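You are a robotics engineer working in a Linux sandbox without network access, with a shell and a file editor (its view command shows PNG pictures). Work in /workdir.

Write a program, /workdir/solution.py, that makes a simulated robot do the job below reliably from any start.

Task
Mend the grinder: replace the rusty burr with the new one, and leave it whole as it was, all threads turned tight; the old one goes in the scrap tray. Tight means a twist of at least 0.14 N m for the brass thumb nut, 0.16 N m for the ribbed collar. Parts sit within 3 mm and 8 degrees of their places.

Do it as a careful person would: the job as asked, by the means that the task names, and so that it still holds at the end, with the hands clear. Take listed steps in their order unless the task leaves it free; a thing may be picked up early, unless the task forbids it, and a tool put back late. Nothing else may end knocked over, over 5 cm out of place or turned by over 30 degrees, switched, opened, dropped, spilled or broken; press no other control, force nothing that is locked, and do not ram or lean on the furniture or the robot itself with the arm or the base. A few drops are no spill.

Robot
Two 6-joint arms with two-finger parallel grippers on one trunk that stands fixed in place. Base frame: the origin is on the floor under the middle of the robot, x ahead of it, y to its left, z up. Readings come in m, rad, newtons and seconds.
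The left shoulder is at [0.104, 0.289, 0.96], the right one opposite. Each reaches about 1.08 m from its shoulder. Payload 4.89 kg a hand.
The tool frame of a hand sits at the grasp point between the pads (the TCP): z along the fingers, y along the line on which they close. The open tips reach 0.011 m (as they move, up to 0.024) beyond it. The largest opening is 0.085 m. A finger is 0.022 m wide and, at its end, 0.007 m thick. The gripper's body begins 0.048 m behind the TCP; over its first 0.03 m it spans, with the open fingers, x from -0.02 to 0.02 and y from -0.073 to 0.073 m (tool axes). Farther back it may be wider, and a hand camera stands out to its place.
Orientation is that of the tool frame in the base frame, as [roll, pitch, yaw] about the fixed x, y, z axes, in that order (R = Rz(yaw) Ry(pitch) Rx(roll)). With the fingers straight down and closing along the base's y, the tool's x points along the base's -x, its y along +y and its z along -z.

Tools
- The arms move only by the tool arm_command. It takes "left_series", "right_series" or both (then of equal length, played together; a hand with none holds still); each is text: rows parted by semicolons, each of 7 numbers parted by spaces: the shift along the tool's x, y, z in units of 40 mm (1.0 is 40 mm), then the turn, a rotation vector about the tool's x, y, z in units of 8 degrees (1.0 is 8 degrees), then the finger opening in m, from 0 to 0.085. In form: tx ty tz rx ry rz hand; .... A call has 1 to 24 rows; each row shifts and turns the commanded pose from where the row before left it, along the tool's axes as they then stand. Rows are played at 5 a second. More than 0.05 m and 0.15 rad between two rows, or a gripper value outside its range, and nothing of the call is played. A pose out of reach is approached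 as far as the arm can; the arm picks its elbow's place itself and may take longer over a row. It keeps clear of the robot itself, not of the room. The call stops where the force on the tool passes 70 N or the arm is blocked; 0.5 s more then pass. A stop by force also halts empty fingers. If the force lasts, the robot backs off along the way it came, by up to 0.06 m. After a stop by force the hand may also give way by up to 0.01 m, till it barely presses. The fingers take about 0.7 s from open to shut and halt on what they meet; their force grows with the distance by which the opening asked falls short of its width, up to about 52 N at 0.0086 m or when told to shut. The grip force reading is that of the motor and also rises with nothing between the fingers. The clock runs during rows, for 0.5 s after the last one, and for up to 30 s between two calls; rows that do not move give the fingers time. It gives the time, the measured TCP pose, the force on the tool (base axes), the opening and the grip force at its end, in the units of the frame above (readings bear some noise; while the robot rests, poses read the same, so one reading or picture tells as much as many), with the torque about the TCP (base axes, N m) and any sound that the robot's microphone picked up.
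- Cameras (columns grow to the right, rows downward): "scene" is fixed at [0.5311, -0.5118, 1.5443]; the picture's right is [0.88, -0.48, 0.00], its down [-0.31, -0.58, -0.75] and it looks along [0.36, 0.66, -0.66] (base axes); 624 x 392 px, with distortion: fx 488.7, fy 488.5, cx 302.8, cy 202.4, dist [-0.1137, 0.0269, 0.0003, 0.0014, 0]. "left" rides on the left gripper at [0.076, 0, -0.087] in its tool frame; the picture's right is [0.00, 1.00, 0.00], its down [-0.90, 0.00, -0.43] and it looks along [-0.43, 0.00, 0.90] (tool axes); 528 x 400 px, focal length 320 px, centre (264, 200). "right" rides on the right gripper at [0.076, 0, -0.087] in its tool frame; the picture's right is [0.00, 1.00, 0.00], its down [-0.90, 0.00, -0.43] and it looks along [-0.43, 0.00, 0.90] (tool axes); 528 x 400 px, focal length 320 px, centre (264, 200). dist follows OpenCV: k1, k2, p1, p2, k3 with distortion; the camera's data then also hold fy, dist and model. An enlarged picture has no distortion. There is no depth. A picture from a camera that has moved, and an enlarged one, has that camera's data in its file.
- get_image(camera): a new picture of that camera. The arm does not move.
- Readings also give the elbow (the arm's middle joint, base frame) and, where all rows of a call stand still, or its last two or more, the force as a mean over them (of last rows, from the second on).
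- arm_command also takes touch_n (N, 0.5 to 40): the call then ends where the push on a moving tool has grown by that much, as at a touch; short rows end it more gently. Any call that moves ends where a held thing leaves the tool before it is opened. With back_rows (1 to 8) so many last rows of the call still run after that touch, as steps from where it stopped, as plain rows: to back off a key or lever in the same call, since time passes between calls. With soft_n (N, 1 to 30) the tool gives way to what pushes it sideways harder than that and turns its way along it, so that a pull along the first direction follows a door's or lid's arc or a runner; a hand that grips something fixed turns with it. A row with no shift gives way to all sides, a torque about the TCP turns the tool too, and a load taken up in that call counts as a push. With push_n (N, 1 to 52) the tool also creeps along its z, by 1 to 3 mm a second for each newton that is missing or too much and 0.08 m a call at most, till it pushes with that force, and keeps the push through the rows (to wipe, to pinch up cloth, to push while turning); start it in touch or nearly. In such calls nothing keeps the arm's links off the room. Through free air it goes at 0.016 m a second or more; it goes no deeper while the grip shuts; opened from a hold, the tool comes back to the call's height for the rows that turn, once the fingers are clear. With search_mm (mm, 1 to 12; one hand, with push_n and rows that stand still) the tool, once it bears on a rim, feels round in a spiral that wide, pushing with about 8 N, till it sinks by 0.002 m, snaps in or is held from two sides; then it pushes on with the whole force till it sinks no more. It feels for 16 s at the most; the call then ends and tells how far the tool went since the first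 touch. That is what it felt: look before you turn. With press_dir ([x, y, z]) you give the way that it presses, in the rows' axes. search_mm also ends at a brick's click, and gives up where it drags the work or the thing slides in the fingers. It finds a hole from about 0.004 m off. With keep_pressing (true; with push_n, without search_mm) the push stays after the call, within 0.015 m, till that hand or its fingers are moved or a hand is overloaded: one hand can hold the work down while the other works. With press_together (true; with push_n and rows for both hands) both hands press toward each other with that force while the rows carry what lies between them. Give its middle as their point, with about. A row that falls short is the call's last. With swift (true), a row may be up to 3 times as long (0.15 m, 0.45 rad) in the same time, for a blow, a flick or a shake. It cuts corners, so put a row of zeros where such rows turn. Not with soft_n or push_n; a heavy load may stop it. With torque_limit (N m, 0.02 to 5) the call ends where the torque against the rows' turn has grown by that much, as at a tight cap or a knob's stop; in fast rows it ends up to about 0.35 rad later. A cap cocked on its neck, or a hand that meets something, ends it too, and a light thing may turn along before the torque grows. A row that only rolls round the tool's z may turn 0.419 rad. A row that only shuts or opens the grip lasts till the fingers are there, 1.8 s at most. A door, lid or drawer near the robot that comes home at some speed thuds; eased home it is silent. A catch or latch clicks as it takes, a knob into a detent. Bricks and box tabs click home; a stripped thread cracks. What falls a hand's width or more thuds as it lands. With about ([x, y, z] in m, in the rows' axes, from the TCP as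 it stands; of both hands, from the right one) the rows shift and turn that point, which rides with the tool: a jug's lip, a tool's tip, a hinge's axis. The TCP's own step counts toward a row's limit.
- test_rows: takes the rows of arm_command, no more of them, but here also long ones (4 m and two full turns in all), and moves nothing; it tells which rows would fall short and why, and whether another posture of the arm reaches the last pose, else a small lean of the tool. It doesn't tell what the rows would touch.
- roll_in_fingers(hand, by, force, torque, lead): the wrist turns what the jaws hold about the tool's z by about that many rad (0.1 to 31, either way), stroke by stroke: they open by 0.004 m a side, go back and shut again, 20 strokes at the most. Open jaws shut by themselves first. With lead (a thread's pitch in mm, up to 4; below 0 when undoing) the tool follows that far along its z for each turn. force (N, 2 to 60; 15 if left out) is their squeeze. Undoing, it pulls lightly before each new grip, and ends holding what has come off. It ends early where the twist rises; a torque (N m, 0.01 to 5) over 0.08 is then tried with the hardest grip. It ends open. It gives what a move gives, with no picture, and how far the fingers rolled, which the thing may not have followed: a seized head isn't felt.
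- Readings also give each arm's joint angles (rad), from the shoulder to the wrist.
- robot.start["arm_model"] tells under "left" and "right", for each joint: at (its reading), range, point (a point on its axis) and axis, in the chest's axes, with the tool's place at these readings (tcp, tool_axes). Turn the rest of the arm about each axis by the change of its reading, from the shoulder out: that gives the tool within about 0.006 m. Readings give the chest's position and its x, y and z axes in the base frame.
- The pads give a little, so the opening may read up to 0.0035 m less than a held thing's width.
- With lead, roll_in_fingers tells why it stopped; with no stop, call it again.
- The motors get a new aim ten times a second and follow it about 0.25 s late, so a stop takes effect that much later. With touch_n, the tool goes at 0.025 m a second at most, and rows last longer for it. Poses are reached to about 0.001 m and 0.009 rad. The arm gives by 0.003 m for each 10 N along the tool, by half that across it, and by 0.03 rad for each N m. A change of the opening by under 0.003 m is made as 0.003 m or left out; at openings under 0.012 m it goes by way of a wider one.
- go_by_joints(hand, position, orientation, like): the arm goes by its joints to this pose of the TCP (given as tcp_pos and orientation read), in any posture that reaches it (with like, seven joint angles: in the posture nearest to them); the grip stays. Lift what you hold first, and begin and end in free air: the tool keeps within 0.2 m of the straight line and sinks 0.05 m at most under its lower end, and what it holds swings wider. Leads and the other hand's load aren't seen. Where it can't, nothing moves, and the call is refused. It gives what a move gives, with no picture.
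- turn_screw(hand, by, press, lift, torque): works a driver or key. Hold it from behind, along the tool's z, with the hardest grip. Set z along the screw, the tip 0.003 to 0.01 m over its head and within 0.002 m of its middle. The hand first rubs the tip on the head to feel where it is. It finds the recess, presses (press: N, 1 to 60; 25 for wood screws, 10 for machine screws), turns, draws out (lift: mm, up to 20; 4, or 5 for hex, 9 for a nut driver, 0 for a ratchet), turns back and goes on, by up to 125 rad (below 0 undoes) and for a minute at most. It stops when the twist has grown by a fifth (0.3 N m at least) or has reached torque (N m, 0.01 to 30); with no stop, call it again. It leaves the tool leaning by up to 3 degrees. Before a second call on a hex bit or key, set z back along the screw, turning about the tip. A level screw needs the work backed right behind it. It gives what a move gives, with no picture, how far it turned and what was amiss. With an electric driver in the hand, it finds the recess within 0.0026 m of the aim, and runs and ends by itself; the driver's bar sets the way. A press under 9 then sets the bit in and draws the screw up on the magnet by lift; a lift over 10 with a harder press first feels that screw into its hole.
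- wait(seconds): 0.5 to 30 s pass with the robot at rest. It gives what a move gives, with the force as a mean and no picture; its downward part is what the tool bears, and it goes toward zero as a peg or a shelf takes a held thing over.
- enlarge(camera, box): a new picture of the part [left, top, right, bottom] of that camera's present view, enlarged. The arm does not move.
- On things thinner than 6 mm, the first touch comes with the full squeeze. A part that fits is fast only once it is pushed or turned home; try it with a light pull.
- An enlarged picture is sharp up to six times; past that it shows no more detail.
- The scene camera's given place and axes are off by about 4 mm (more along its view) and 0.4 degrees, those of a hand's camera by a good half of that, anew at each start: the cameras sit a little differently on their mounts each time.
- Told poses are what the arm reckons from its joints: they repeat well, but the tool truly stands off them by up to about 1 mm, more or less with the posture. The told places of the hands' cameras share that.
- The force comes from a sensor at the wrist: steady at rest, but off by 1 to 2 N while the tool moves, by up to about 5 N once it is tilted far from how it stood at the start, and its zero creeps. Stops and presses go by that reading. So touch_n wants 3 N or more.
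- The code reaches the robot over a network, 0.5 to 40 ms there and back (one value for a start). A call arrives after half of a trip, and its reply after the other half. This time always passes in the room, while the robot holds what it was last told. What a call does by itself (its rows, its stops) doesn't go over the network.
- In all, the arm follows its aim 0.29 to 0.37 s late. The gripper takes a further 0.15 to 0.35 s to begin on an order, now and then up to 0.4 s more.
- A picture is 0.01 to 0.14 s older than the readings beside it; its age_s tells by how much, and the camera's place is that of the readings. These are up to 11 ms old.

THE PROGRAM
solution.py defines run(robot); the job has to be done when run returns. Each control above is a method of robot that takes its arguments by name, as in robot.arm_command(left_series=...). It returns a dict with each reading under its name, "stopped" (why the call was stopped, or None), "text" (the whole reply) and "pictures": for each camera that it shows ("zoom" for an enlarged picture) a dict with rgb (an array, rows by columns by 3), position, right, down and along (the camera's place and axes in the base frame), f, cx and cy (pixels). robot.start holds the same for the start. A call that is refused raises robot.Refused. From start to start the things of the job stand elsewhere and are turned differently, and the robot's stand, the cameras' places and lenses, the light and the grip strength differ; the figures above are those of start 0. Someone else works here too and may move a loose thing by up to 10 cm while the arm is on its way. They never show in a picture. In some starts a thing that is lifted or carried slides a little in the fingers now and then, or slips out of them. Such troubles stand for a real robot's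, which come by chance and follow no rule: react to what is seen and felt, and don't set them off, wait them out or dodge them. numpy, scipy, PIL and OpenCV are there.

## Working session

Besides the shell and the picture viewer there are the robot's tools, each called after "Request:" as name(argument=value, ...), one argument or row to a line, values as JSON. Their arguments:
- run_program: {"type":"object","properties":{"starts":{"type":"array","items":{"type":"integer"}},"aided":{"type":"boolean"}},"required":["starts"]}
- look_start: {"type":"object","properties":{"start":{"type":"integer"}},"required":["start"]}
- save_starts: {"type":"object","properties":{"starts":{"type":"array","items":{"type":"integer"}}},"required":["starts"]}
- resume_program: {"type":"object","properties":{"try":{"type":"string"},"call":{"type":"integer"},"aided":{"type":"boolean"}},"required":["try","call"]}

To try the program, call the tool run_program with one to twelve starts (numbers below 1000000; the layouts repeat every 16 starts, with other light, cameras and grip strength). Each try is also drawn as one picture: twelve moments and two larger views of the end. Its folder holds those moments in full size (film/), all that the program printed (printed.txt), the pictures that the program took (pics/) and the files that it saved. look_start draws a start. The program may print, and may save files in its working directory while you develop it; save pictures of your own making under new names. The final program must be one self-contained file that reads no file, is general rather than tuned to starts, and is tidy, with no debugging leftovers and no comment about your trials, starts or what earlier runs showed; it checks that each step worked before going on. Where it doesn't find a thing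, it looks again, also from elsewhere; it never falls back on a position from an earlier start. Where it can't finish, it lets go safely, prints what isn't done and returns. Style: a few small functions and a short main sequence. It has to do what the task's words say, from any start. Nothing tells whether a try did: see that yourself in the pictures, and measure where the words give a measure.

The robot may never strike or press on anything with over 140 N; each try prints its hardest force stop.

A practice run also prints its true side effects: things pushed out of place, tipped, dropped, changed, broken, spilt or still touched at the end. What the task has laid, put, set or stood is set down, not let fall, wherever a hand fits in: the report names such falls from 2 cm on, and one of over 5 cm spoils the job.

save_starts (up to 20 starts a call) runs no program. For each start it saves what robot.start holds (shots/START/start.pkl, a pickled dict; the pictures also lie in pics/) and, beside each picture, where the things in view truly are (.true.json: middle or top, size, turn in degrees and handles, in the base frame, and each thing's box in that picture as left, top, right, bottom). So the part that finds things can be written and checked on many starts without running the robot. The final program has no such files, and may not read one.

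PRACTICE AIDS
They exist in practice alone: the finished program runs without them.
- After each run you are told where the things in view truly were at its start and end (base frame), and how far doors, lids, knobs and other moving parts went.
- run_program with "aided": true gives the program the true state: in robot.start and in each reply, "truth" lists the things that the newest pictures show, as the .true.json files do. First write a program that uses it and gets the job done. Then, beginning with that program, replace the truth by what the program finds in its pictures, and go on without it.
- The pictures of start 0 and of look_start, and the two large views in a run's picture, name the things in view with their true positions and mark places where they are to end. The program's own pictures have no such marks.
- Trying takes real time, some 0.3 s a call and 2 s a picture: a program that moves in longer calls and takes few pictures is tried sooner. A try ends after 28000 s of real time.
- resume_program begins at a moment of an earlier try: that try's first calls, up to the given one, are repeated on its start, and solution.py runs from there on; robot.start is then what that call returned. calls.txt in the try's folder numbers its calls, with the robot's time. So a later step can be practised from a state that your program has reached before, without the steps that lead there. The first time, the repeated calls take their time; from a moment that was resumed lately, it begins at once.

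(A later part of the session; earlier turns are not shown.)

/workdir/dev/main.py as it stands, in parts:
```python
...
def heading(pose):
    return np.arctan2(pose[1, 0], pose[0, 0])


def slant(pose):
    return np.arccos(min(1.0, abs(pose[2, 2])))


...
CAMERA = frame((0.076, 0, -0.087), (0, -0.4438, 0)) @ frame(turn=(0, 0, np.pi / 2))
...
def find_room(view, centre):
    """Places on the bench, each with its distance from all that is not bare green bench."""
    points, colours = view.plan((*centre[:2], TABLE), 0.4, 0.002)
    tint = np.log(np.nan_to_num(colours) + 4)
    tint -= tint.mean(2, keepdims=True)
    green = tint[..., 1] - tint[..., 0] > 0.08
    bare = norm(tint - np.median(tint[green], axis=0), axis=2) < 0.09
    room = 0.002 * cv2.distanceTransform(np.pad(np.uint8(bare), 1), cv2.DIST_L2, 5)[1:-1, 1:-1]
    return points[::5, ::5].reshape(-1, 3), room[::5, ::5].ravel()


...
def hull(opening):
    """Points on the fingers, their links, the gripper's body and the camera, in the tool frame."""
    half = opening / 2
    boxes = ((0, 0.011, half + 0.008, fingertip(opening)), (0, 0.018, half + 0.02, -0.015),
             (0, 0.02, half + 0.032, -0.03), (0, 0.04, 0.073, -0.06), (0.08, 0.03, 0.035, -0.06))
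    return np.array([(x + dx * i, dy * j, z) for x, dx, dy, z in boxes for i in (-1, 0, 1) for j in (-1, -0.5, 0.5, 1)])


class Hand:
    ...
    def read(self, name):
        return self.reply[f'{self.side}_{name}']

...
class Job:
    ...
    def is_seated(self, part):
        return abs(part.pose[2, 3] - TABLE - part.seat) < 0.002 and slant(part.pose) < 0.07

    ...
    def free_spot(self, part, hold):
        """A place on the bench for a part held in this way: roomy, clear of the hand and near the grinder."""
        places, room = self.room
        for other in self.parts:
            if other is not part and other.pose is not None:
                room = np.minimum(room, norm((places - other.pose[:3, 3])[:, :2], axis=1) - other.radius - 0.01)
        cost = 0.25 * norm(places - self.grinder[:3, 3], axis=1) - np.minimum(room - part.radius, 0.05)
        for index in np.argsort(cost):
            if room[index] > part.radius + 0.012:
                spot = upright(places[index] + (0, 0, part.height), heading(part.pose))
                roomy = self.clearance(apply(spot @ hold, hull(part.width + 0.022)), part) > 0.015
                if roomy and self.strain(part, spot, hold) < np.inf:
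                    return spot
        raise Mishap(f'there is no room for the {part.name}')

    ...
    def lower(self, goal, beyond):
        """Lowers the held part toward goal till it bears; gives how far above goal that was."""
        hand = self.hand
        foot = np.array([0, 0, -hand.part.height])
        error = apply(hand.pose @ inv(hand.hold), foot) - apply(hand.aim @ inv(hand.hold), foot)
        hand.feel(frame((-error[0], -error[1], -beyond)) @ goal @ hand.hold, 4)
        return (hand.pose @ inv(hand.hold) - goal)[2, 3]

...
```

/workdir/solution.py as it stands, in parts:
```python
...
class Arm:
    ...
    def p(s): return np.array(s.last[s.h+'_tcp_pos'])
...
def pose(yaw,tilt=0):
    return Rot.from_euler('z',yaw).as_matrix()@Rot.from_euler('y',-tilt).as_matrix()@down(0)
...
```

View /workdir/dev/o.png

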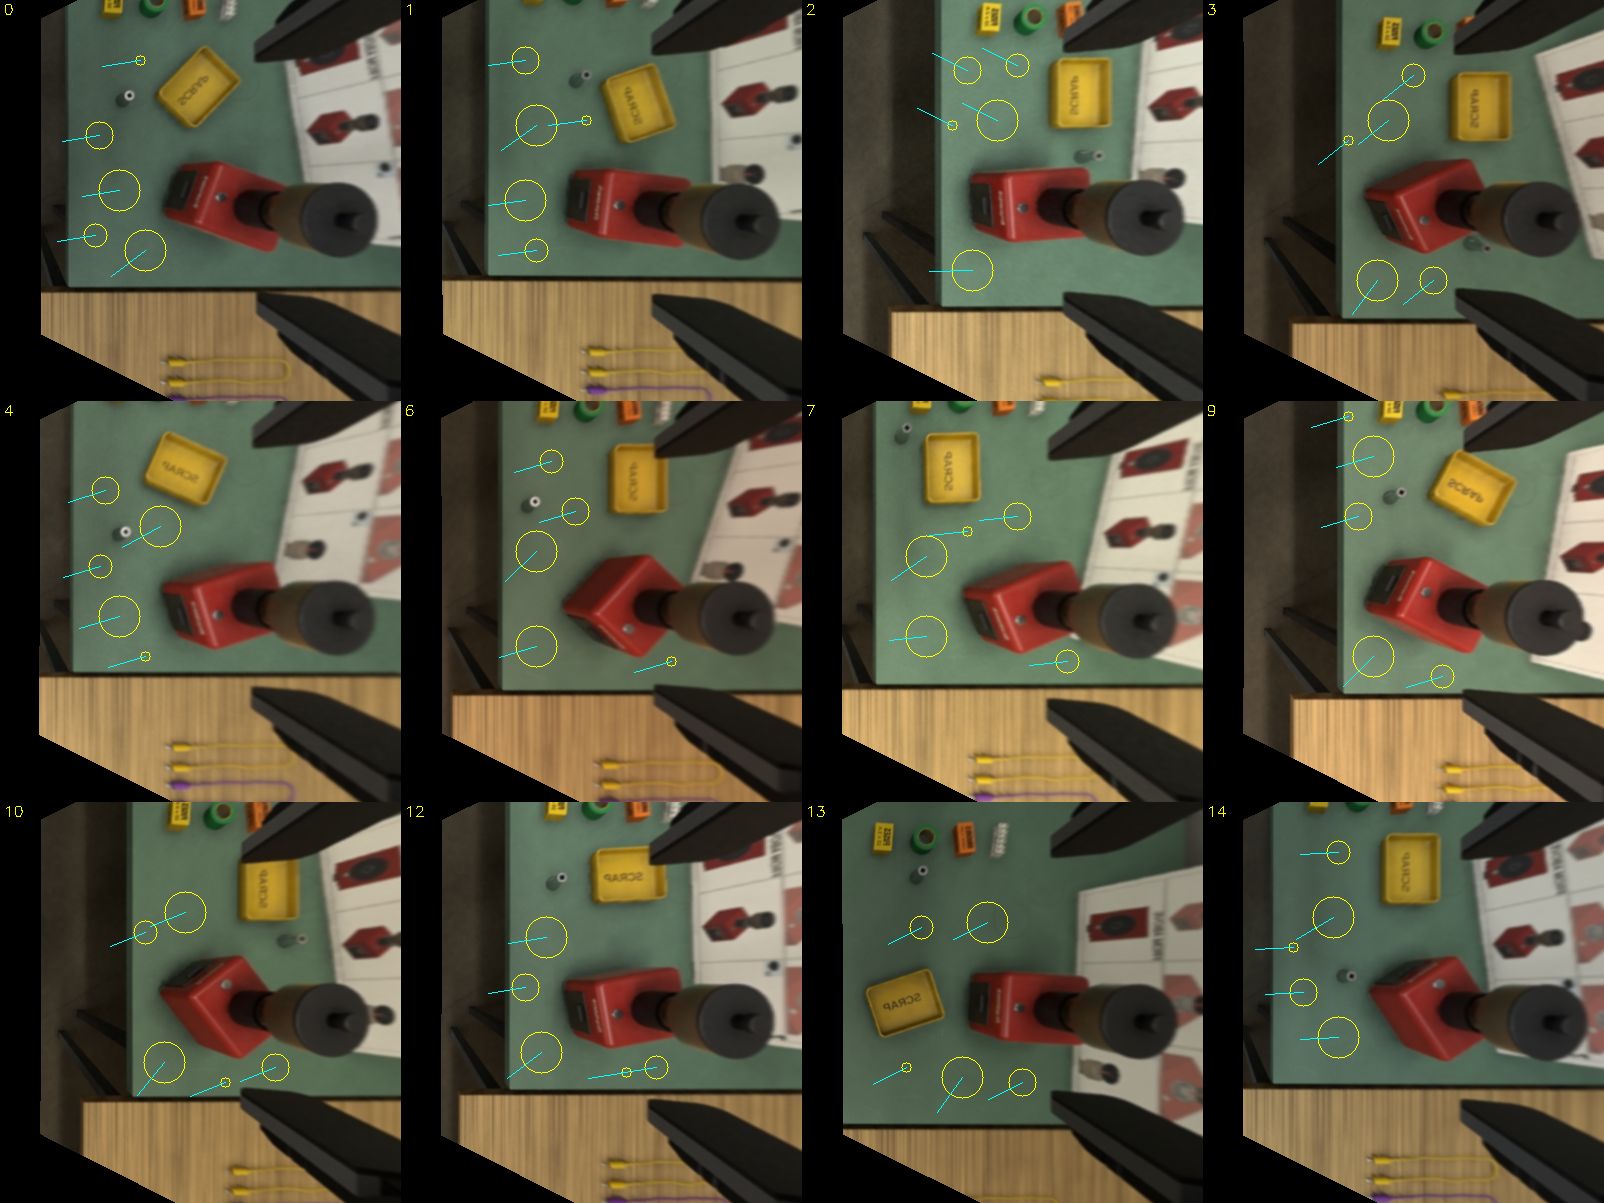

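```bash
cd /workdir; python3 - <<'E'
s=open('dev/main.py').read()
old=s[s.index("    bare = norm(tint - np.median"):s.index("    return points[::5, ::5]")]
new='''    bare = np.pad(np.uint8(norm(tint - np.median(tint[green], axis=0), axis=2) < 0.09), 1)
    rim = max(cv2.findContours(bare, cv2.RETR_EXTERNAL, cv2.CHAIN_APPROX_SIMPLE)[0], key=cv2.contourArea)
    bench = cv2.fillConvexPoly(0 * bare, cv2.convexHull(rim), 1)
    to_things, to_rim = (0.002 * cv2.distanceTransform(mask, cv2.DIST_L2, 5)[1:-1, 1:-1] for mask in (bare, bench))
    room = np.minimum(to_things, to_rim - 0.018)
'''
s=s.replace(old,new)
s=s.replace("cost = 0.25 * norm(places - self.grinder[:3, 3], axis=1) - np.minimum(room - part.radius, 0.05)","cost = 0.1 * norm(places - self.grinder[:3, 3], axis=1) - np.minimum(room - part.radius, 0.028)")
s=s.replace("hull(part.width + 0.022)), part) > 0.015","hull(part.width + 0.022)), part) > 0.01")
s=s.replace("if room[index] > part.radius + 0.012:","if room[index] > part.radius + 0.008:")
open('dev/main.py','w').write(s)
E
python3 dev/t6.py | cut -c1-250
cat > dev/hook.py <<'E'


# ======== development logging only ========
import pickle as _pk, sys as _sys, traceback as _tb, time as _tm
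np.set_printoptions(precision=2, suppress=True, linewidth=200)
_run = run
_L = dict(n=0, t=0, truth={}, views=[], last=None)
_NAME = {'rusty burr': 'rusty burr', 'thumb nut': 'brass thumb nut', 'ring burr': 'ring burr', 'collar': 'ribbed collar', 'hopper': 'bean hopper', 'lid': 'hopper lid', 'new burr': 'new burr', 'neck': 'coffee grinder'}
def _say(*a): print(f"[{_L['n']} {_L['t']:.0f}s]", *a)
class _Robot:
    def __init__(s, r): s._r = r; s.start = r.start; s.Refused = r.Refused
    def __getattr__(s, k):
        f = getattr(s._r, k)
        def g(**kw):
            _L['n'] += 1
            r = f(**kw); _L['t'] = r.get('time', _L['t']); _L['last'] = r
            if r.get('pictures'):
                for t in r.get('truth') or []: _L['truth'][t['name']] = (t, _L['n'])
            if k == 'roll_in_fingers': _say('  roll', kw['by'], 'rolled', r.get('fingers rolled'), 'z', r[kw['hand'] + '_tcp_pos'][2], 'F', r[kw['hand'] + '_contact_force'], (r['stopped'] or '')[:70])
            elif r['stopped'] and 'touch_n' not in kw: _say('  STOP', r['stopped'][:150])
            snd = [l for l in r['text'].split('\n') if 'sound' in l.lower() or 'heard' in l.lower()]
            if snd: _say('  SOUND', snd)
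            return r
        return g
def _truth(part):
    for k, (t, n) in _L['truth'].items():
        if n == _L['n'] and (k == _NAME[part.name] or (part.name == 'rusty burr' and ('old' in k or 'rust' in k)) or (part.name == 'ring burr' and ('outer' in k or 'ring' in k))): return t
def _wrap(cls, name, after=None, before=None):
    f = getattr(cls, name)
    def g(s, *a, **k):
        b = before(s, *a) if before else None
        r = f(s, *a, **k)
        if after: after(s, r, b, *a)
        return r
    setattr(cls, name, g)
def _look(s, v, b, *a):
    _L['views'].append(dict(n=_L['n'], camera=v.camera.copy(), tool=s.pose.copy(), f=v.focal, c=v.centre, at=a[0].copy() if a else None, held=s.part and s.part.name, hold=s.hold, by=_sys._getframe(2).f_code.co_name, truth=_L['last'].get('truth')))
_wrap(Hand, 'look', _look)
_wrap(Hand, 'calibrate', lambda s, r, b, v: _say('calibrate', s.side, r, (s.mount - CAMERA)[:3, 3] * 1e3))
def _fit(s, r, b, *a): _L['share'] = r[1]; _L['fit'] = r[0]
_wrap(View, 'fit', _fit)
def _shows(s, r, b, part, guess):
    _L['views'][-1].setdefault('shows', []).append((part.name, guess.copy(), _L['fit'].copy(), _L['share'], r is not None))
    if r is None: _say('    no', part.name, guess[:3, 3] * 1e3, 'share %.2f' % _L['share'])
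    else: _L['raw'] = r.copy()
_wrap(View, 'shows', _shows)
def _located(s, r, b, part):
    t = _truth(part); p = _L['raw']; e = ''
    if t and part.name != 'neck': e = f"err {(p[:3, 3] - [*t['centre'][:2], t['foot_top_z'][1]]) * 1e3} yaw {np.degrees(heading(p)):.1f} true {t['yaw']} tilt {t['tilt']}"
    d = '' if b is None else (p - b)[:3, 3] * 1e3
    _say('located', part.name, p[:3, 3] * 1e3, 'sl %.1f share %.2f' % (np.degrees(slant(p)), _L['share']), 'vs expected', d, e, 'SEATED' if s.is_seated(part) else '', 'G %.1f' % np.degrees(heading(s.grinder)))
_wrap(Job, 'locate', _located, lambda s, part: None if part.pose is None else part.pose.copy())
_wrap(Job, 'seek', lambda s, r, b, part: _say('sought', part.name, part.pose[:3, 3] * 1e3, 'share %.2f' % _L['share']))
def _held(s, r, b):
    h = s.hand; d = inv(h.hold) - inv(b); raw = inv(h.pose) @ _L['fit']
    _say('  hold', h.part.name, 'in tool', inv(b)[:3, 3] * 1e3, 'changed', d[:3, 3] * 1e3, 'turn %.1f' % np.degrees(Rotation.from_matrix((b @ inv(h.hold))[:3, :3]).magnitude()), 'share %.2f' % _L['share'], 'op', h.read('opening'), 'ff', h.read('finger_force'))
_wrap(Job, 'check_hold', _held, lambda s: s.hand.hold.copy())
_wrap(Job, 'lower', lambda s, r, b, *a: _say('  lower gap %.1f' % (r * 1e3), 'F', s.hand.read('contact_force'), bool(s.hand.reply['stopped'])))
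_wrap(Job, 'twist_borne', lambda s, r, b, *a: _say('  twist borne %.3f' % r, 'z', s.hand.read('tcp_pos')[2]))
_wrap(Job, 'take', lambda s, r, b, part, hold: _say('  took', part.name, 'tilt %.0f' % np.degrees(slant(hold)), 'op', s.hand.read('opening'), 'ff', s.hand.read('finger_force')))
for _k in ('put_aside', 'scrap', 'mount'): _wrap(Job, _k, None, lambda s, part, k=_k: _say('=====', k, part.name))
_wrap(Job, 'recover', None, lambda s: _say('RECOVER holding', s.hand.part and s.hand.part.name, s.hand.read('tcp_pos'), 'ff', s.hand.read('finger_force')))
def run(robot):
    t0 = _tm.process_time()
    try: _run(_Robot(robot))
    except Exception: _tb.print_exc(file=_sys.stdout)
    finally:
        _say('end; cpu %.0f' % (_tm.process_time() - t0)); _pk.dump(_L['views'], open('views.pkl', 'wb'))
E
cat dev/main.py dev/hook.py > solution.py; python3 -c "import solution"
```

```text
0 lid(4/0)(8/0) hopp(2/0)(12/0) coll(4/0)(0/0) ring(4/0)(24/0) thum(4/0)(15/0) old(5/5)(-1/5) new (-57/0)(-25/0) thum(0/0)(-10/0) ring(9/0)(-10/0) coll(0/0)(4/0) hopp(12/0)(2/0) lid(8/0)(4/0) 0.7
1 lid(2/0)(5/0) hopp(0/0)(12/0) coll(2/0)(-2/0) ring(2/0)(14/0) thum(2/0)(22/0) old(2/0)(-12/0) new (2/0)(17/0) thum(22/0)(2/0) ring(0/0)(-12/0) coll(-17/0)(-12/0) hopp(12/0)(0/0) lid(5/0)(2/0) 0.6
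2 lid(-3/0)(4/0) hopp(-6/0)(-15/0) coll(-3/0)(13/0) ring(-3/0)(11/0) thum(-3/0)(16/0) old(-18/0)(1/0) new (0/10)(-33/10) thum(16/0)(-3/0) ring(11/0)(-3/0) coll(13/0)(-3/0) hopp(0/0)(8/0) lid(-10/0)(-18/0) 0.5
3 lid(-6/0)(4/0) hopp(5/0)(-5/0) coll(-6/0)(-20/0) ring(-6/0)(4/0) thum(-6/0)(-22/0) old(8/5)(-6/5) new (-27/0)(23/0) thum(-7/0)(8/0) ring(4/0)(-6/0) coll(-5/0)(8/0) hopp(-5/0)(5/0) lid(4/0)(-6/0) 0.4
4 lid(5/5)(6/5) hopp(18/0)(29/0) coll(5/0)(14/0) ring(5/0)(23/0) thum(5/0)(5/0) old(-9/15)(1/15) new (6/0)(20/0) thum(5/0)(5/0) ring(23/0)(5/0) coll(0/0)(-9/0) hopp(29/0)(18/0) lid(6/5)(5/5) 0.5
6 lid(-1/0)(-7/0) hopp(-5/0)(6/0) coll(-1/0)(14/0) ring(-1/0)(3/0) thum(-1/0)(-12/0) old(-16/0)(0/0) new (-45/0)(13/0) thum(-12/0)(-1/0) ring(3/0)(-1/0) coll(14/0)(-1/0) hopp(6/0)(-5/0) lid(-7/0)(-1/0) 0.6
7 lid(5/0)(4/0) hopp(2/0)(11/0) coll(5/0)(16/0) ring(5/0)(13/0) thum(5/0)(16/0) old(5/0)(2/0) new (29/0)(20/0) thum(1/0)(-9/0) ring(-1/0)(-9/0) coll(1/0)(-9/0) hopp(11/0)(2/0) lid(4/0)(5/0) 0.5
9 lid(-1/0)(17/0) hopp(-3/0)(-11/0) coll(-1/0)(8/0) ring(-1/0)(11/0) thum(-1/0)(-11/0) old(-1/25)(10/25) new (38/0)(28/0) thum(3/0)(13/0) ring(-3/0)(-16/0) coll(8/0)(-1/0) hopp(-11/0)(-3/0) lid(2/0)(-16/0) 0.5
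10 lid(4/0)(17/0) hopp(1/0)(-4/0) coll(4/0)(18/0) ring(4/0)(24/0) thum(4/0)(14/0) old(4/10)(6/10) new (-34/10)(-10/10) thum(14/0)(4/0) ring(9/0)(-10/0) coll(3/0)(-10/0) hopp(-4/0)(1/0) lid(17/0)(4/0) 0.4
12 lid(6/0)(18/0) hopp(3/0)(10/0) coll(6/0)(3/0) ring(6/0)(10/0) thum(6/0)(-3/0) old(-8/0)(12/0) new (3/0)(-23/0) thum(-18/0)(-8/0) ring(10/0)(6/0) coll(-11/0)(-8/0) hopp(10/0)(3/0) lid(18/0)(6/0) 0.6
13 lid(-3/0)(-12/0) hopp(-6/0)(4/0) coll(-3/0)(-6/0) ring(-3/0)(8/0) thum(-3/0)(-13/0) old(11/0)(-3/0) new (-3/0)(41/0) thum(-13/0)(-3/0) ring(8/0)(-3/0) coll(-6/0)(-3/0) hopp(4/0)(-6/0) lid(2/0)(11/0) 0.6
14 lid(7/0)(4/0) hopp(4/0)(16/0) coll(7/0)(17/0) ring(7/0)(26/0) thum(7/0)(10/0) old(-8/5)(-3/5) new (34/0)(-22/0) thum(-4/0)(-7/0) ring(26/0)(7/0) coll(2/0)(-7/0) hopp(16/0)(4/0) lid(4/0)(7/0) 0.6
```

View /workdir/dev/o.png

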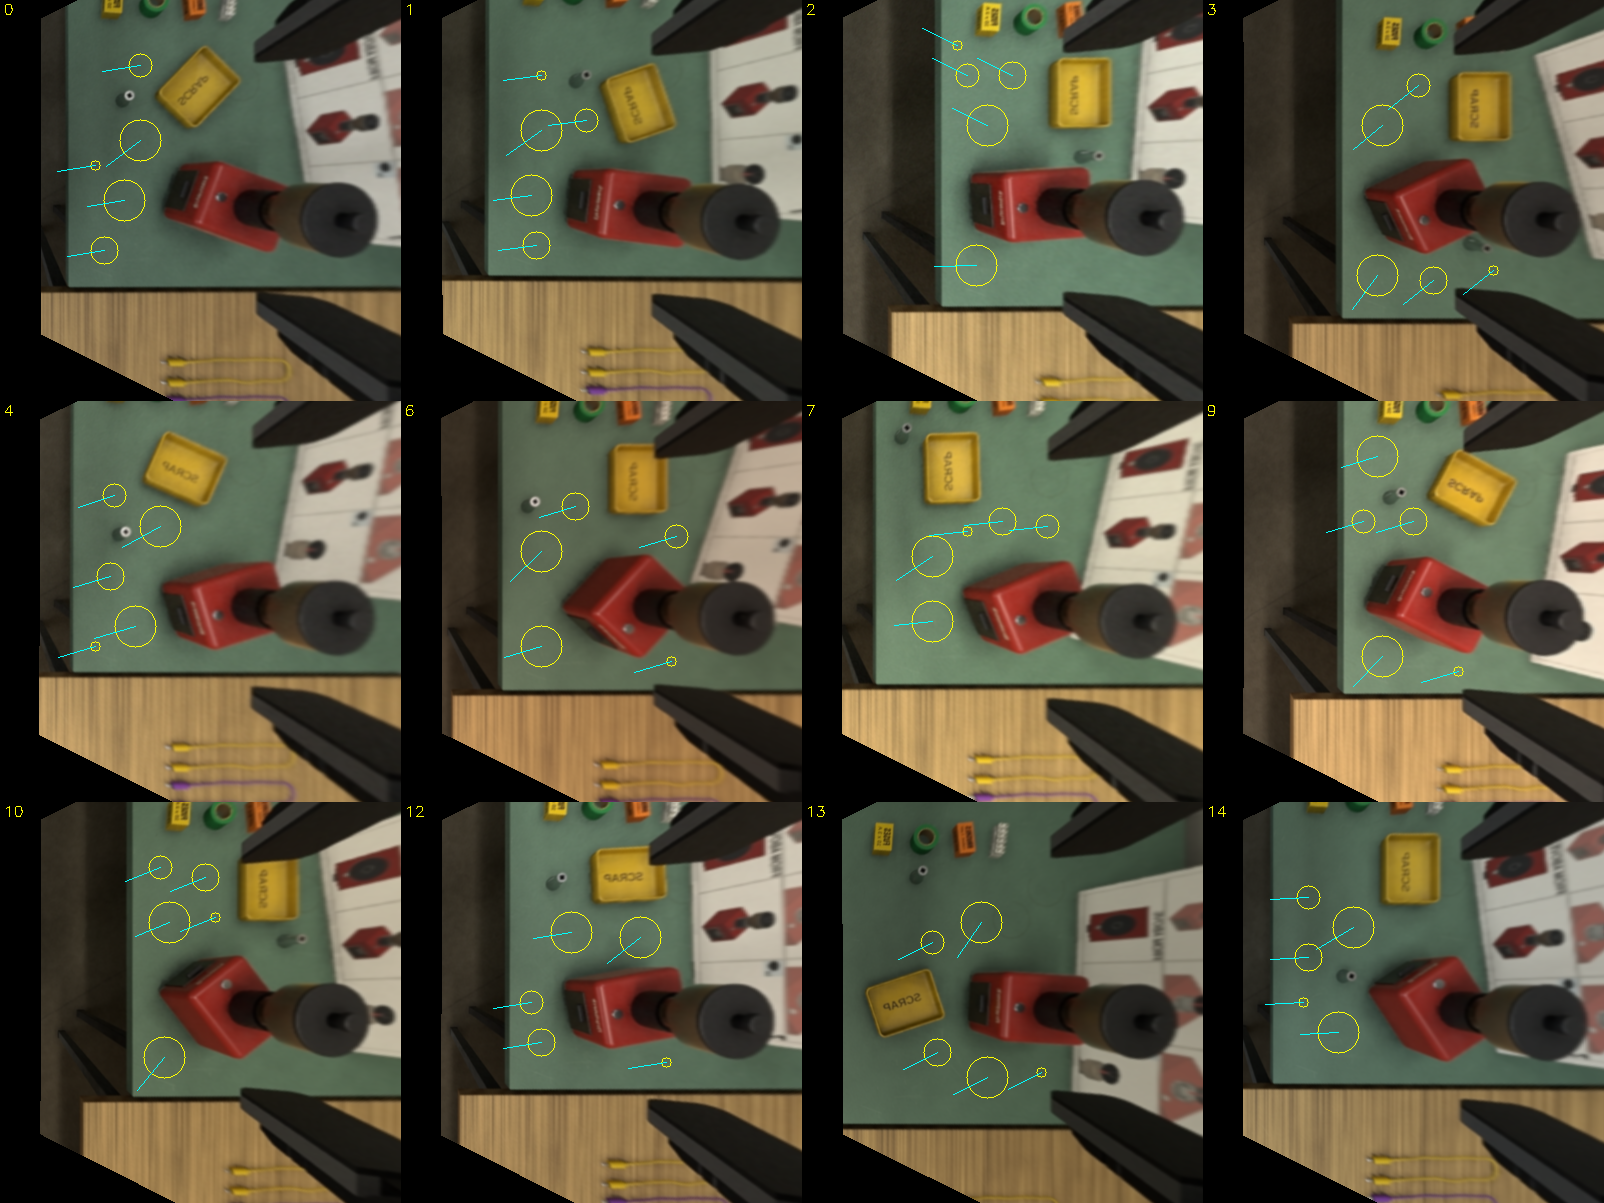

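Request:
run_program(
  starts=[1,3,4],
  aided=true,
)

```text
start 1: the program ran to its end; ended at 587 s after 213 calls; force stops 0; side effects: none; picture: runs/015_start1/film.png
truly, at the start (base frame, m): coffee grinder middle [0.848, 0.271, 0.808], turned -83.0 degrees; new burr middle [0.803, 0.032, 0.755], turned 155.0 degrees; bean hopper middle [0.853, 0.271, 0.899], turned -83.0 degrees; hopper lid middle [0.853, 0.271, 0.941], turned -83.0 degrees; ribbed collar middle [0.853, 0.271, 0.857], turned -83.0 degrees; scrap top [0.913, 0.081, 0.744], turned -109.0 degrees; yellow plug middle [0.836, 0.565, 0.746], turned -90.0 degrees; yellow plug middle [0.836, 0.605, 0.746], turned -90.0 degrees
truly, at the end (base frame, m): coffee grinder middle [0.848, 0.271, 0.808], turned -83.0 degrees; new burr middle [0.803, 0.032, 0.755], turned 155.0 degrees; ring burr middle [0.853, -0.038, 0.752], turned -83.0 degrees; bean hopper middle [0.724, 0.172, 0.775], turned -85.0 degrees; hopper lid middle [0.717, 0.295, 0.754], turned -84.0 degrees; brass thumb nut middle [0.685, 0.381, 0.747], turned -99.0 degrees; ribbed collar middle [0.765, 0.052, 0.758], turned -83.0 degrees; rusty burr middle [0.912, 0.082, 0.759], turned 65.0 degrees; scrap top [0.913, 0.081, 0.744], turned -109.0 degrees
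truly, parts that move: spares box lid flap turns from 90 (shut) to 0 (open) degrees: 0 at the start, 0 to 0 on the way, 0 at the end; spares box left lid wing turns from 90 (shut) to 0 (open) degrees: 0 at the start, 0 to 0 on the way, 0 at the end; spares box lid turns from 90 (shut) to 0 (open) degrees: 0 at the start, 0 to 0 on the way, 0 at the end; spares box right lid wing turns from 90 (shut) to 0 (open) degrees: 0 at the start, 0 to 0 on the way, 0 at the end
71] changed [0. 0. 0.] turn 0.0 share 0.77 op 0.0176 ff 41.0
[153 510s]   lower gap 1.8 F [-0.6, -0.1, 0.7] True
[157 518s] located rusty burr [911.65  82.18 775.27] sl 0.3 share 0.97 vs expected [-0.32 -0.13 -0.52] err [-0.35  0.18  1.27] yaw 65.3 true 65.0 tilt 0  G -82.8
[157 518s] ===== mount new burr
[161 522s]     no new burr [1191.03  154.11  772.12] share 0.20
[161 522s]     no new burr [1208.13  164.91  772.12] share 0.33
[165 526s]     no new burr [684.12 376.84 770.  ] share 0.15
[166 526s] sought new burr [803.82  34.14 776.74] share 0.85
[169 530s] located new burr [802.26  34.16 774.85] sl 0.3 share 0.97 vs expected [-388.77 -119.94    2.73] err [-0.74  2.16  4.85] yaw -26.2 true 155.0 tilt 0  G -82.8
the fingers did not close on the new burr
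[172 535s] RECOVER holding None [0.7161, 0.1192, 1.0426] ff 32.4
[176 539s] located new burr [802.49  34.12 774.1 ] sl 0.7 share 0.99 vs expected [ 0.24 -0.05 -0.75] err [-0.51  2.12  4.1 ] yaw -25.5 true 155.0 tilt 0  G -82.8
the fingers did not close on the new burr
[179 544s] RECOVER holding None [0.7162, 0.1189, 1.0415] ff 32.2
[183 548s] located new burr [802.65  34.6  774.78] sl 0.5 share 0.99 vs expected [0.16 0.48 0.67] err [-0.35  2.6   4.78] yaw -25.3 true 155.0 tilt 0  G -82.8
the fingers did not close on the new burr
[186 553s] RECOVER holding None [0.7164, 0.1192, 1.0421] ff 32.8
[190 557s] located new burr [802.6   34.58 775.04] sl 0.9 share 0.96 vs expected [-0.05 -0.02  0.26] err [-0.4   2.58  5.04] yaw -25.3 true 155.0 tilt 0  G -82.8
the fingers did not close on the new burr
[193 562s] RECOVER holding None [0.7166, 0.1192, 1.0425] ff 33.0
[197 566s] located new burr [803.15  34.85 774.38] sl 0.4 share 1.00 vs expected [ 0.55  0.26 -0.66] err [0.15 2.85 4.38] yaw -25.1 true 155.0 tilt 0  G -82.8
the fingers did not close on the new burr
[200 571s] RECOVER holding None [0.7165, 0.1194, 1.0413] ff 33.1
[204 574s] located new burr [802.71  34.48 774.45] sl 0.6 share 1.00 vs expected [-0.44 -0.36  0.08] err [-0.29  2.48  4.45] yaw -25.1 true 155.0 tilt 0  G -82.8
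the fingers did not close on the new burr
[207 580s] RECOVER holding None [0.7159, 0.12, 1.0415] ff 32.7
[211 583s] located new burr [802.67  34.19 774.52] sl 0.4 share 1.00 vs expected [-0.03 -0.29  0.07] err [-0.33  2.19  4.52] yaw -25.1 true 155.0 tilt 0  G -82.8
Stopped: giving up on the new burr. Not done: fit the new burr, fit the thumb nut, fit the ring burr, fit the collar, fit the hopper, fit the lid
[213 588s] end; cpu 12

start 3: the program ran to its end; ended at 715 s after 359 calls; force stops 3, the hardest at 70 N; side effects: none; picture: runs/015_start3/film.png
truly, at the start (base frame, m): coffee grinder middle [0.646, 0.035, 0.808], turned -115.0 degrees; new burr middle [0.785, 0.119, 0.755], turned 25.0 degrees; bean hopper middle [0.651, 0.032, 0.899], turned -115.0 degrees; hopper lid middle [0.651, 0.032, 0.941], turned -115.0 degrees; ribbed collar middle [0.651, 0.032, 0.857], turned -115.0 degrees; scrap top [0.79, -0.15, 0.744], turned -90.0 degrees
truly, at the end (base frame, m): coffee grinder middle [0.635, 0.031, 0.808], turned -124.0 degrees; new burr middle [0.785, 0.119, 0.755], turned 25.0 degrees; ring burr middle [0.88, 0.014, 0.752], turned -116.0 degrees; bean hopper middle [0.601, 0.182, 0.775], turned -116.0 degrees; hopper lid middle [0.635, -0.117, 0.754], turned -115.0 degrees; brass thumb nut middle [0.871, 0.102, 0.747], turned -115.0 degrees; ribbed collar middle [0.76, 0.182, 0.758], turned -115.0 degrees; rusty burr middle [0.789, -0.15, 0.759], turned -135.0 degrees; scrap top [0.79, -0.15, 0.744], turned -90.0 degrees
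truly, parts that move: spares box lid flap turns from 90 (shut) to 0 (open) degrees: 0 at the start, 0 to 0 on the way, 0 at the end; spares box left lid wing turns from 90 (shut) to 0 (open) degrees: 0 at the start, 0 to 0 on the way, 0 at the end; spares box lid turns from 90 (shut) to 0 (open) degrees: 0 at the start, 0 to 0 on the way, 0 at the end; spares box right lid wing turns from 90 (shut) to 0 (open) degrees: 0 at the start, 0 to 0 on the way, 0 at the end
share 0.23
[295 639s]     no new burr [726.66   7.73 868.  ] share 0.46
[296 639s]     no new burr [600.26   6.13 868.  ] share 0.37
[299 644s] sought new burr [632.26  13.04 768.42] share 0.61
[302 648s]     no new burr [632.26  13.04 768.42] share 0.03
[306 652s] sought new burr [655.81  69.46 773.5 ] share 0.63
the new burr cannot be made out
[306 652s] RECOVER holding None [0.3811, -0.0171, 1.1279] ff 0.0
[311 658s]     no new burr [655.81  69.46 773.5 ] share 0.04
[315 662s] sought new burr [654.65  68.54 774.17] share 0.62
[318 666s]     no new burr [654.65  68.54 774.17] share 0.08
[320 669s]     no new burr [654.65  68.54 774.17] share 0.30
[324 672s] sought new burr [655.47  69.48 774.09] share 0.60
[327 677s]     no new burr [655.47  69.48 774.09] share 0.05
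[331 680s] sought new burr [655.52  68.71 773.68] share 0.63
the new burr cannot be made out
[331 680s] RECOVER holding None [0.3806, -0.0173, 1.1277] ff 0.1
[336 687s]     no new burr [655.52  68.71 773.68] share 0.06
[340 691s] sought new burr [656.69  69.25 773.03] share 0.57
[343 695s]     no new burr [656.69  69.25 773.03] share 0.03
[345 698s]     no new burr [656.69  69.25 773.03] share 0.17
[349 701s] sought new burr [655.93  70.26 772.83] share 0.58
[351 706s]   STOP stopped in row 4 (left hand): the force on the tool passed its limit at 70 N (the readings are from after the stop); the commanded pose is now the mea
stopped in row 4 (left hand): the force on the tool passed its limit at 70 N (the readings are from after the stop); the commanded pose is now the measured one
[351 706s] RECOVER holding None [0.6666, 0.0617, 0.8874] ff 0.0
[354 708s]   STOP stopped in row 3 (left hand): the force on the tool passed its limit at 70 N (the readings are from after the stop); the commanded pose is now the mea
stopped in row 3 (left hand): the force on the tool passed its limit at 70 N (the readings are from after the stop); the commanded pose is now the measured one
[354 708s] RECOVER holding None [0.6664, 0.0618, 0.8876] ff 0.1
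[357 711s]   STOP stopped in row 3 (left hand): the force on the tool passed its limit at 70 N (the readings are from after the stop); the commanded pose is now the mea
Stopped: stopped in row 3 (left hand): the force on the tool passed its limit at 70 N (the readings are from after the stop); the commanded pose is now the measured one. Not done: fit the new burr, fit the thumb nut, fit the ring burr, fit the collar, fit the hopper, fit the lid
[359 715s] end; cpu 27

start 4: the program ran to its end; ended at 1400 s after 690 calls; force stops 0; side effects: none; picture: runs/015_start4/film.png
truly, at the start (base frame, m): coffee grinder middle [0.876, 0.076, 0.808], turned -107.0 degrees; new burr middle [0.721, -0.055, 0.755], turned -44.0 degrees; bean hopper middle [0.881, 0.075, 0.899], turned -107.0 degrees; hopper lid middle [0.881, 0.075, 0.941], turned -107.0 degrees; ribbed collar middle [0.881, 0.075, 0.857], turned -107.0 degrees; scrap top [0.841, -0.179, 0.744], turned -156.0 degrees
truly, at the end (base frame, m): coffee grinder middle [0.876, 0.076, 0.808], turned -107.0 degrees; new burr middle [0.881, 0.075, 0.85], turned -21.0 degrees; ring burr middle [0.881, 0.074, 0.847], turned -108.0 degrees; bean hopper middle [0.881, 0.074, 0.899], turned -107.0 degrees; hopper lid middle [0.88, 0.075, 0.941], turned -107.0 degrees; brass thumb nut middle [0.881, 0.075, 0.872], turned -147.0 degrees; ribbed collar middle [0.881, 0.075, 0.857], turned -108.0 degrees; rusty burr middle [0.841, -0.177, 0.759], turned -112.0 degrees; scrap top [0.841, -0.179, 0.744], turned -156.0 degrees
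truly, parts that move: spares box lid flap turns from 90 (shut) to 0 (open) degrees: 0 at the start, 0 to 0 on the way, 0 at the end; spares box left lid wing turns from 90 (shut) to 0 (open) degrees: 0 at the start, 0 to 0 on the way, 0 at the end; spares box lid turns from 90 (shut) to 0 (open) degrees: 0 at the start, 0 to 0 on the way, 0 at the end
r
[600 1196s] located collar [689.75  25.15 778.18] sl 0.1 share 0.94 vs expected [-0.08  0.1   0.02] err [-1.25  1.15  1.18] yaw -106.9 true -107.0 tilt 0  G -107.4
[603 1202s]   took collar tilt 0 op 0.058 ff 41.9
[606 1207s] located ring burr [880.77  75.   860.25] sl 0.7 share 0.83 vs expected [ 0.02 -0.31  0.17] err [-0.23  1.    0.25] yaw -107.3 true -108.0 tilt 0 SEATED G -107.4
[609 1210s]   hold collar in tool [ 0.54  0.56 -3.78] changed [-0.65 -0.52  0.71] turn 0.6 share 0.83 op 0.058 ff 41.3
[611 1214s]   lower gap -0.6 F [1.2, -0.4, 0.5] True
[612 1282s]   roll 31 rolled 17.977 z 0.8759 F [0.9, -0.5, -0.2] 
[613 1307s]   roll 31 rolled 0.663 z 0.8768 F [0.8, 0.3, 0.0] the twist at the wrist rose to the torque asked for
[649 1343s]   twist borne 0.466 z 0.8769
[653 1348s] located collar [880.33  75.63 877.01] sl 0.3 share 0.96 vs expected [-0.44  0.63  0.61] err [-0.67  0.63  1.01] yaw -107.4 true -108.0 tilt 0 SEATED G -107.4
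[653 1348s] ===== mount hopper
[656 1351s] located hopper [800.04 -64.28 810.96] sl 0.2 share 0.98 vs expected [-0.18 -0.11  0.11] err [-0.96  0.72  0.96] yaw -107.4 true -108.0 tilt 0  G -107.4
[659 1357s]   took hopper tilt 0 op 0.0044 ff 38.8
[662 1361s] located collar [879.94  75.39 876.72] sl 0.4 share 0.94 vs expected [-0.39 -0.24 -0.29] err [-1.06  0.39  0.72] yaw -107.4 true -108.0 tilt 0 SEATED G -107.4
[665 1364s]   hold hopper in tool [  0.82 -39.35  -0.72] changed [-1.13 -0.06  0.13] turn 0.3 share 0.68 op 0.0044 ff 38.6
[667 1368s]   lower gap 0.8 F [0.5, 0.2, 0.5] True
[671 1372s] located hopper [880.15  74.64 934.94] sl 0.2 share 1.00 vs expected [ 0.45 -0.97  0.19] err [-0.85  0.64  0.94] yaw -107.3 true -107.0 tilt 0 SEATED G -107.4
[671 1372s] ===== mount lid
[674 1376s] located lid [749.01 115.16 748.1 ] sl 1.2 share 0.90 vs expected [-0.12 -0.1  -0.23] err [  0.01   0.16 -19.9 ] yaw -107.4 true -107.0 tilt 0  G -107.4
[677 1381s]   took lid tilt 5 op 0.0228 ff 41.8
[680 1386s] located hopper [880.12  74.79 934.79] sl 0.3 share 0.78 vs expected [-0.04  0.15 -0.14] err [-0.88  0.79  0.79] yaw -107.3 true -107.0 tilt 0 SEATED G -107.4
[683 1389s]   hold lid in tool [ 0.29 -0.21 27.98] changed [0. 0. 0.] turn 0.0 share 0.78 op 0.0228 ff 42.0
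[685 1392s]   lower gap -0.4 F [0.6, -0.1, 1.1] True
[689 1396s] located lid [880.31  74.93 935.52] sl 0.6 share 0.99 vs expected [-0.56  0.06  0.43] err [  0.31  -0.07 -19.48] yaw -107.4 true -107.0 tilt 0 SEATED G -107.4
The grinder is mended.
[690 1400s] end; cpu 17
```

```bash
cd /workdir; head -75 runs/015_start1/printed.txt | cut -c1-210; sed -n 155,175p runs/015_start1/calls.txt
```

```text
[3 6s] calibrate left True [-3.   0.3  1.2]
[6 8s]     no lid [822.3  106.49 846.5 ] share 0.32
[7 8s]     no lid [734.3  251.29 846.5 ] share 0.28
[8 8s]     no lid [818.3   92.89 846.5 ] share 0.30
[9 8s]     no lid [743.1  247.29 846.5 ] share 0.28
[10 8s] sought lid [856.81 274.71 935.33] share 0.91
[15 11s] sought new burr [1191.03  154.11  772.12] share 0.58
[15 11s] ===== put_aside lid
[19 16s]     no lid [856.81 274.71 935.5 ] share 0.23
[19 16s] located lid [854.54 271.54 935.54] sl 1.3 share 0.88 vs expected [-2.27 -3.16  0.04] err [  1.54   0.54 -19.46] yaw -82.8 true -83.0 tilt 0 SEATED G -82.8
[23 22s]   took lid tilt 0 op 0.0227 ff 40.8
[28 28s]   hold lid in tool [-0.18 -0.42 26.86] changed [ 0.63  0.42 -1.65] turn 0.2 share 0.72 op 0.0227 ff 40.8
[30 32s]   lower gap 1.4 F [0.9, 0.5, 1.6] True
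[34 35s] located lid [717.   294.55 749.57] sl 1.1 share 0.80 vs expected [-0.01 -0.25 -0.33] err [  1.    -0.45 -18.43] yaw -82.8 true -84.0 tilt 0  G -82.8
[37 41s]   took lid tilt 0 op 0.0227 ff 40.6
[40 44s]   hold lid in tool [ 0.27 -0.26 26.33] changed [0. 0. 0.] turn 0.0 share 0.71 op 0.0227 ff 41.0
[42 47s]   lower gap 1.3 F [0.5, -0.7, 1.1] True
[46 50s] located lid [717.06 295.3  750.02] sl 0.6 share 0.99 vs expected [-0.27  0.31  0.25] err [  0.06   0.3  -17.98] yaw -82.9 true -84.0 tilt 0  G -82.8
[46 50s] ===== put_aside hopper
[51 57s] located hopper [852.88 271.15 936.05] sl 0.3 share 1.00 vs expected [-1.66 -0.39  2.05] err [-0.12  0.15  2.05] yaw -82.8 true -83.0 tilt 0  G -82.6
[55 64s]   took hopper tilt 0 op 0.0045 ff 37.2
[60 70s]   hold hopper in tool [ -0.34 -39.78  -1.57] changed [0.86 0.03 2.69] turn 0.1 share 0.71 op 0.0045 ff 37.6
[62 74s]   lower gap 1.0 F [0.9, -0.2, 0.7] True
[66 78s] located hopper [723.82 171.78 812.12] sl 0.3 share 1.00 vs expected [-0.11  0.07  1.16] err [-0.18 -0.22  2.12] yaw -82.8 true -85.0 tilt 0  G -82.6
[66 78s] ===== put_aside collar
[71 84s] located collar [852.69 271.45 878.33] sl 0.4 share 0.96 vs expected [-1.85 -0.09  1.93] err [-0.31  0.45  2.33] yaw -82.8 true -83.0 tilt 0 SEATED G -82.6
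[74 161s]   roll -31 rolled -15.359 z 0.8792 F [0.1, 0.8, 0.2] 
[75 194s]   roll -31 rolled -6.283 z 0.8859 F [0.1, 0.3, -0.6] it has come off its thread and is still held
[77 197s]   took collar tilt 0 op 0.0579 ff 40.8
[82 207s]   hold collar in tool [-0. -0. -4.] changed [ 0.07 -0.02  2.71] turn 0.9 share 0.90 op 0.0579 ff 40.4
[84 210s]   lower gap 1.7 F [-0.8, 0.3, 0.2] True
[88 214s] located collar [764.83  52.14 779.41] sl 0.3 share 0.96 vs expected [-0.18  0.95  0.73] err [-0.17  0.14  2.41] yaw -82.6 true -83.0 tilt 0  G -82.6
[88 214s] ===== put_aside ring burr
[93 221s] located ring burr [853.23 271.4  861.45] sl 0.6 share 0.75 vs expected [ 0.54 -0.05  1.45] err [0.23 0.4  1.45] yaw -82.7 true -83.0 tilt 0 SEATED G -82.8
[97 230s]   took ring burr tilt 0 op 0.0408 ff 40.3
[102 237s]   hold ring burr in tool [ 0.13 -0.71 12.45] changed [0. 0. 0.] turn 0.0 share 0.71 op 0.0408 ff 40.4
[104 240s]   lower gap 2.0 F [-0.2, 0.5, 1.1] True
[108 244s] located ring burr [852.71 -37.82 766.27] sl 0.4 share 0.91 vs expected [ 0.28  0.98 -0.78] err [-0.29  0.18  1.27] yaw -82.0 true -83.0 tilt 0  G -82.8
[108 244s] ===== put_aside thumb nut
[113 251s] located thumb nut [853.27 271.27 880.41] sl 0.5 share 0.93 vs expected [ 0.04 -0.13  1.41] err [0.27 0.27 1.41] yaw -82.8 true -83.0 tilt 0 SEATED G -82.8
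[116 327s]   roll -31 rolled -15.359 z 0.895 F [-0.3, 0.2, 0.9] 
[117 394s]   roll -31 rolled -12.566 z 0.8968 F [0.1, -0.7, 0.5] 
[118 458s]   roll -31 rolled -12.566 z 0.903 F [-0.4, -0.1, -0.3] it has come off its thread and is still held
[120 460s]   took thumb nut tilt 0 op 0.0208 ff 41.1
[123 468s]   STOP stopped in row 3 (left hand): the held thing left the tool; the commanded pose is now the measured one
[123 468s]   SOUND ['heard: thud']
the thumb nut slipped out of the fingers
[123 468s] RECOVER holding None [0.6731, 0.3708, 0.8573] ff 33.0
[128 473s]     no thumb nut [853.27 271.27 880.41] share 0.32
[128 473s]     no thumb nut [846.67 274.57 880.41] share 0.48
[128 473s]     no thumb nut [851.77 269.47 880.41] share 0.28
[131 476s] sought thumb nut [683.42 382.94 756.28] share 1.00
[134 480s]     no thumb nut [683.42 382.94 756.28] share 0.16
[134 480s] located thumb nut [684.78 381.5  755.15] sl 0.3 share 0.98 vs expected [-168.49  110.23 -125.26] err [-0.22  0.5   1.15] yaw -82.8 true -99.0 tilt 0  G -82.8
[134 480s] ===== scrap rusty burr
[139 486s] located rusty burr [852.92 271.24 866.59] sl 0.2 share 0.87 vs expected [-0.35 -0.03  1.59] err [-0.08  0.24  1.59] yaw -82.9 true -83.0 tilt 0 SEATED G -82.8
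[143 494s]   took rusty burr tilt 0 op 0.0176 ff 40.8
[151 507s]   hold rusty burr in tool [-0.4  -0.49 10.71] changed [0. 0. 0.] turn 0.0 share 0.77 op 0.0176 ff 41.0
[153 510s]   lower gap 1.8 F [-0.6, -0.1, 0.7] True
[157 518s] located rusty burr [911.65  82.18 775.27] sl 0.3 share 0.97 vs expected [-0.32 -0.13 -0.52] err [-0.35  0.18  1.27] yaw 65.3 true 65.0 tilt 0  G -82.8
[157 518s] ===== mount new burr
[161 522s]     no new burr [1191.03  154.11  772.12] share 0.20
[161 522s]     no new burr [1208.13  164.91  772.12] share 0.33
[165 526s]     no new burr [684.12 376.84 770.  ] share 0.15
[166 526s] sought new burr [803.82  34.14 776.74] share 0.85
[169 530s] located new burr [802.26  34.16 774.85] sl 0.3 share 0.97 vs expected [-388.77 -119.94    2.73] err [-0.74  2.16  4.85] yaw -26.2 true 155.0 tilt 0  G -82.8
the fingers did not close on the new burr
[172 535s] RECOVER holding None [0.7161, 0.1192, 1.0426] ff 32.4
[176 539s] located new burr [802.49  34.12 774.1 ] sl 0.7 share 0.99 vs expected [ 0.24 -0.05 -0.75] err [-0.51  2.12  4.1 ] yaw -25.5 true 155.0 tilt 0  G -82.8
the fingers did not close on the new burr
[179 544s] RECOVER holding None [0.7162, 0.1189, 1.0415] ff 32.2
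[183 548s] located new burr [802.65  34.6  774.78] sl 0.5 share 0.99 vs expected [0.16 0.48 0.67] err [-0.35  2.6   4.78] yaw -25.3 true 155.0 tilt 0  G -82.8
the fingers did not close on the new burr
[186 553s] RECOVER holding None [0.7164, 0.1192, 1.0421] ff 32.8
[190 557s] located new burr [802.6   34.58 775.04] sl 0.9 share 0.96 vs expected [-0.05 -0.02  0.26] err [-0.4   2.58  5.04] yaw -25.3 true 155.0 tilt 0  G -82.8
155 512.7 s arm_command
156 518.0 s arm_command
157 518.0 s enlarge
158 519.2 s arm_command
159 520.6 s arm_command
160 522.1 s arm_command
161 522.1 s enlarge
162 523.4 s arm_command
163 526.2 s arm_command
164 526.2 s get_image
165 526.8 s enlarge
166 526.9 s enlarge
167 528.2 s arm_command
168 529.7 s arm_command
169 529.7 s enlarge
170 531.5 s arm_command
171 533.7 s arm_command
172 535.1 s arm_command
173 536.4 s arm_command
174 537.2 s arm_command
175 538.7 s arm_command
```

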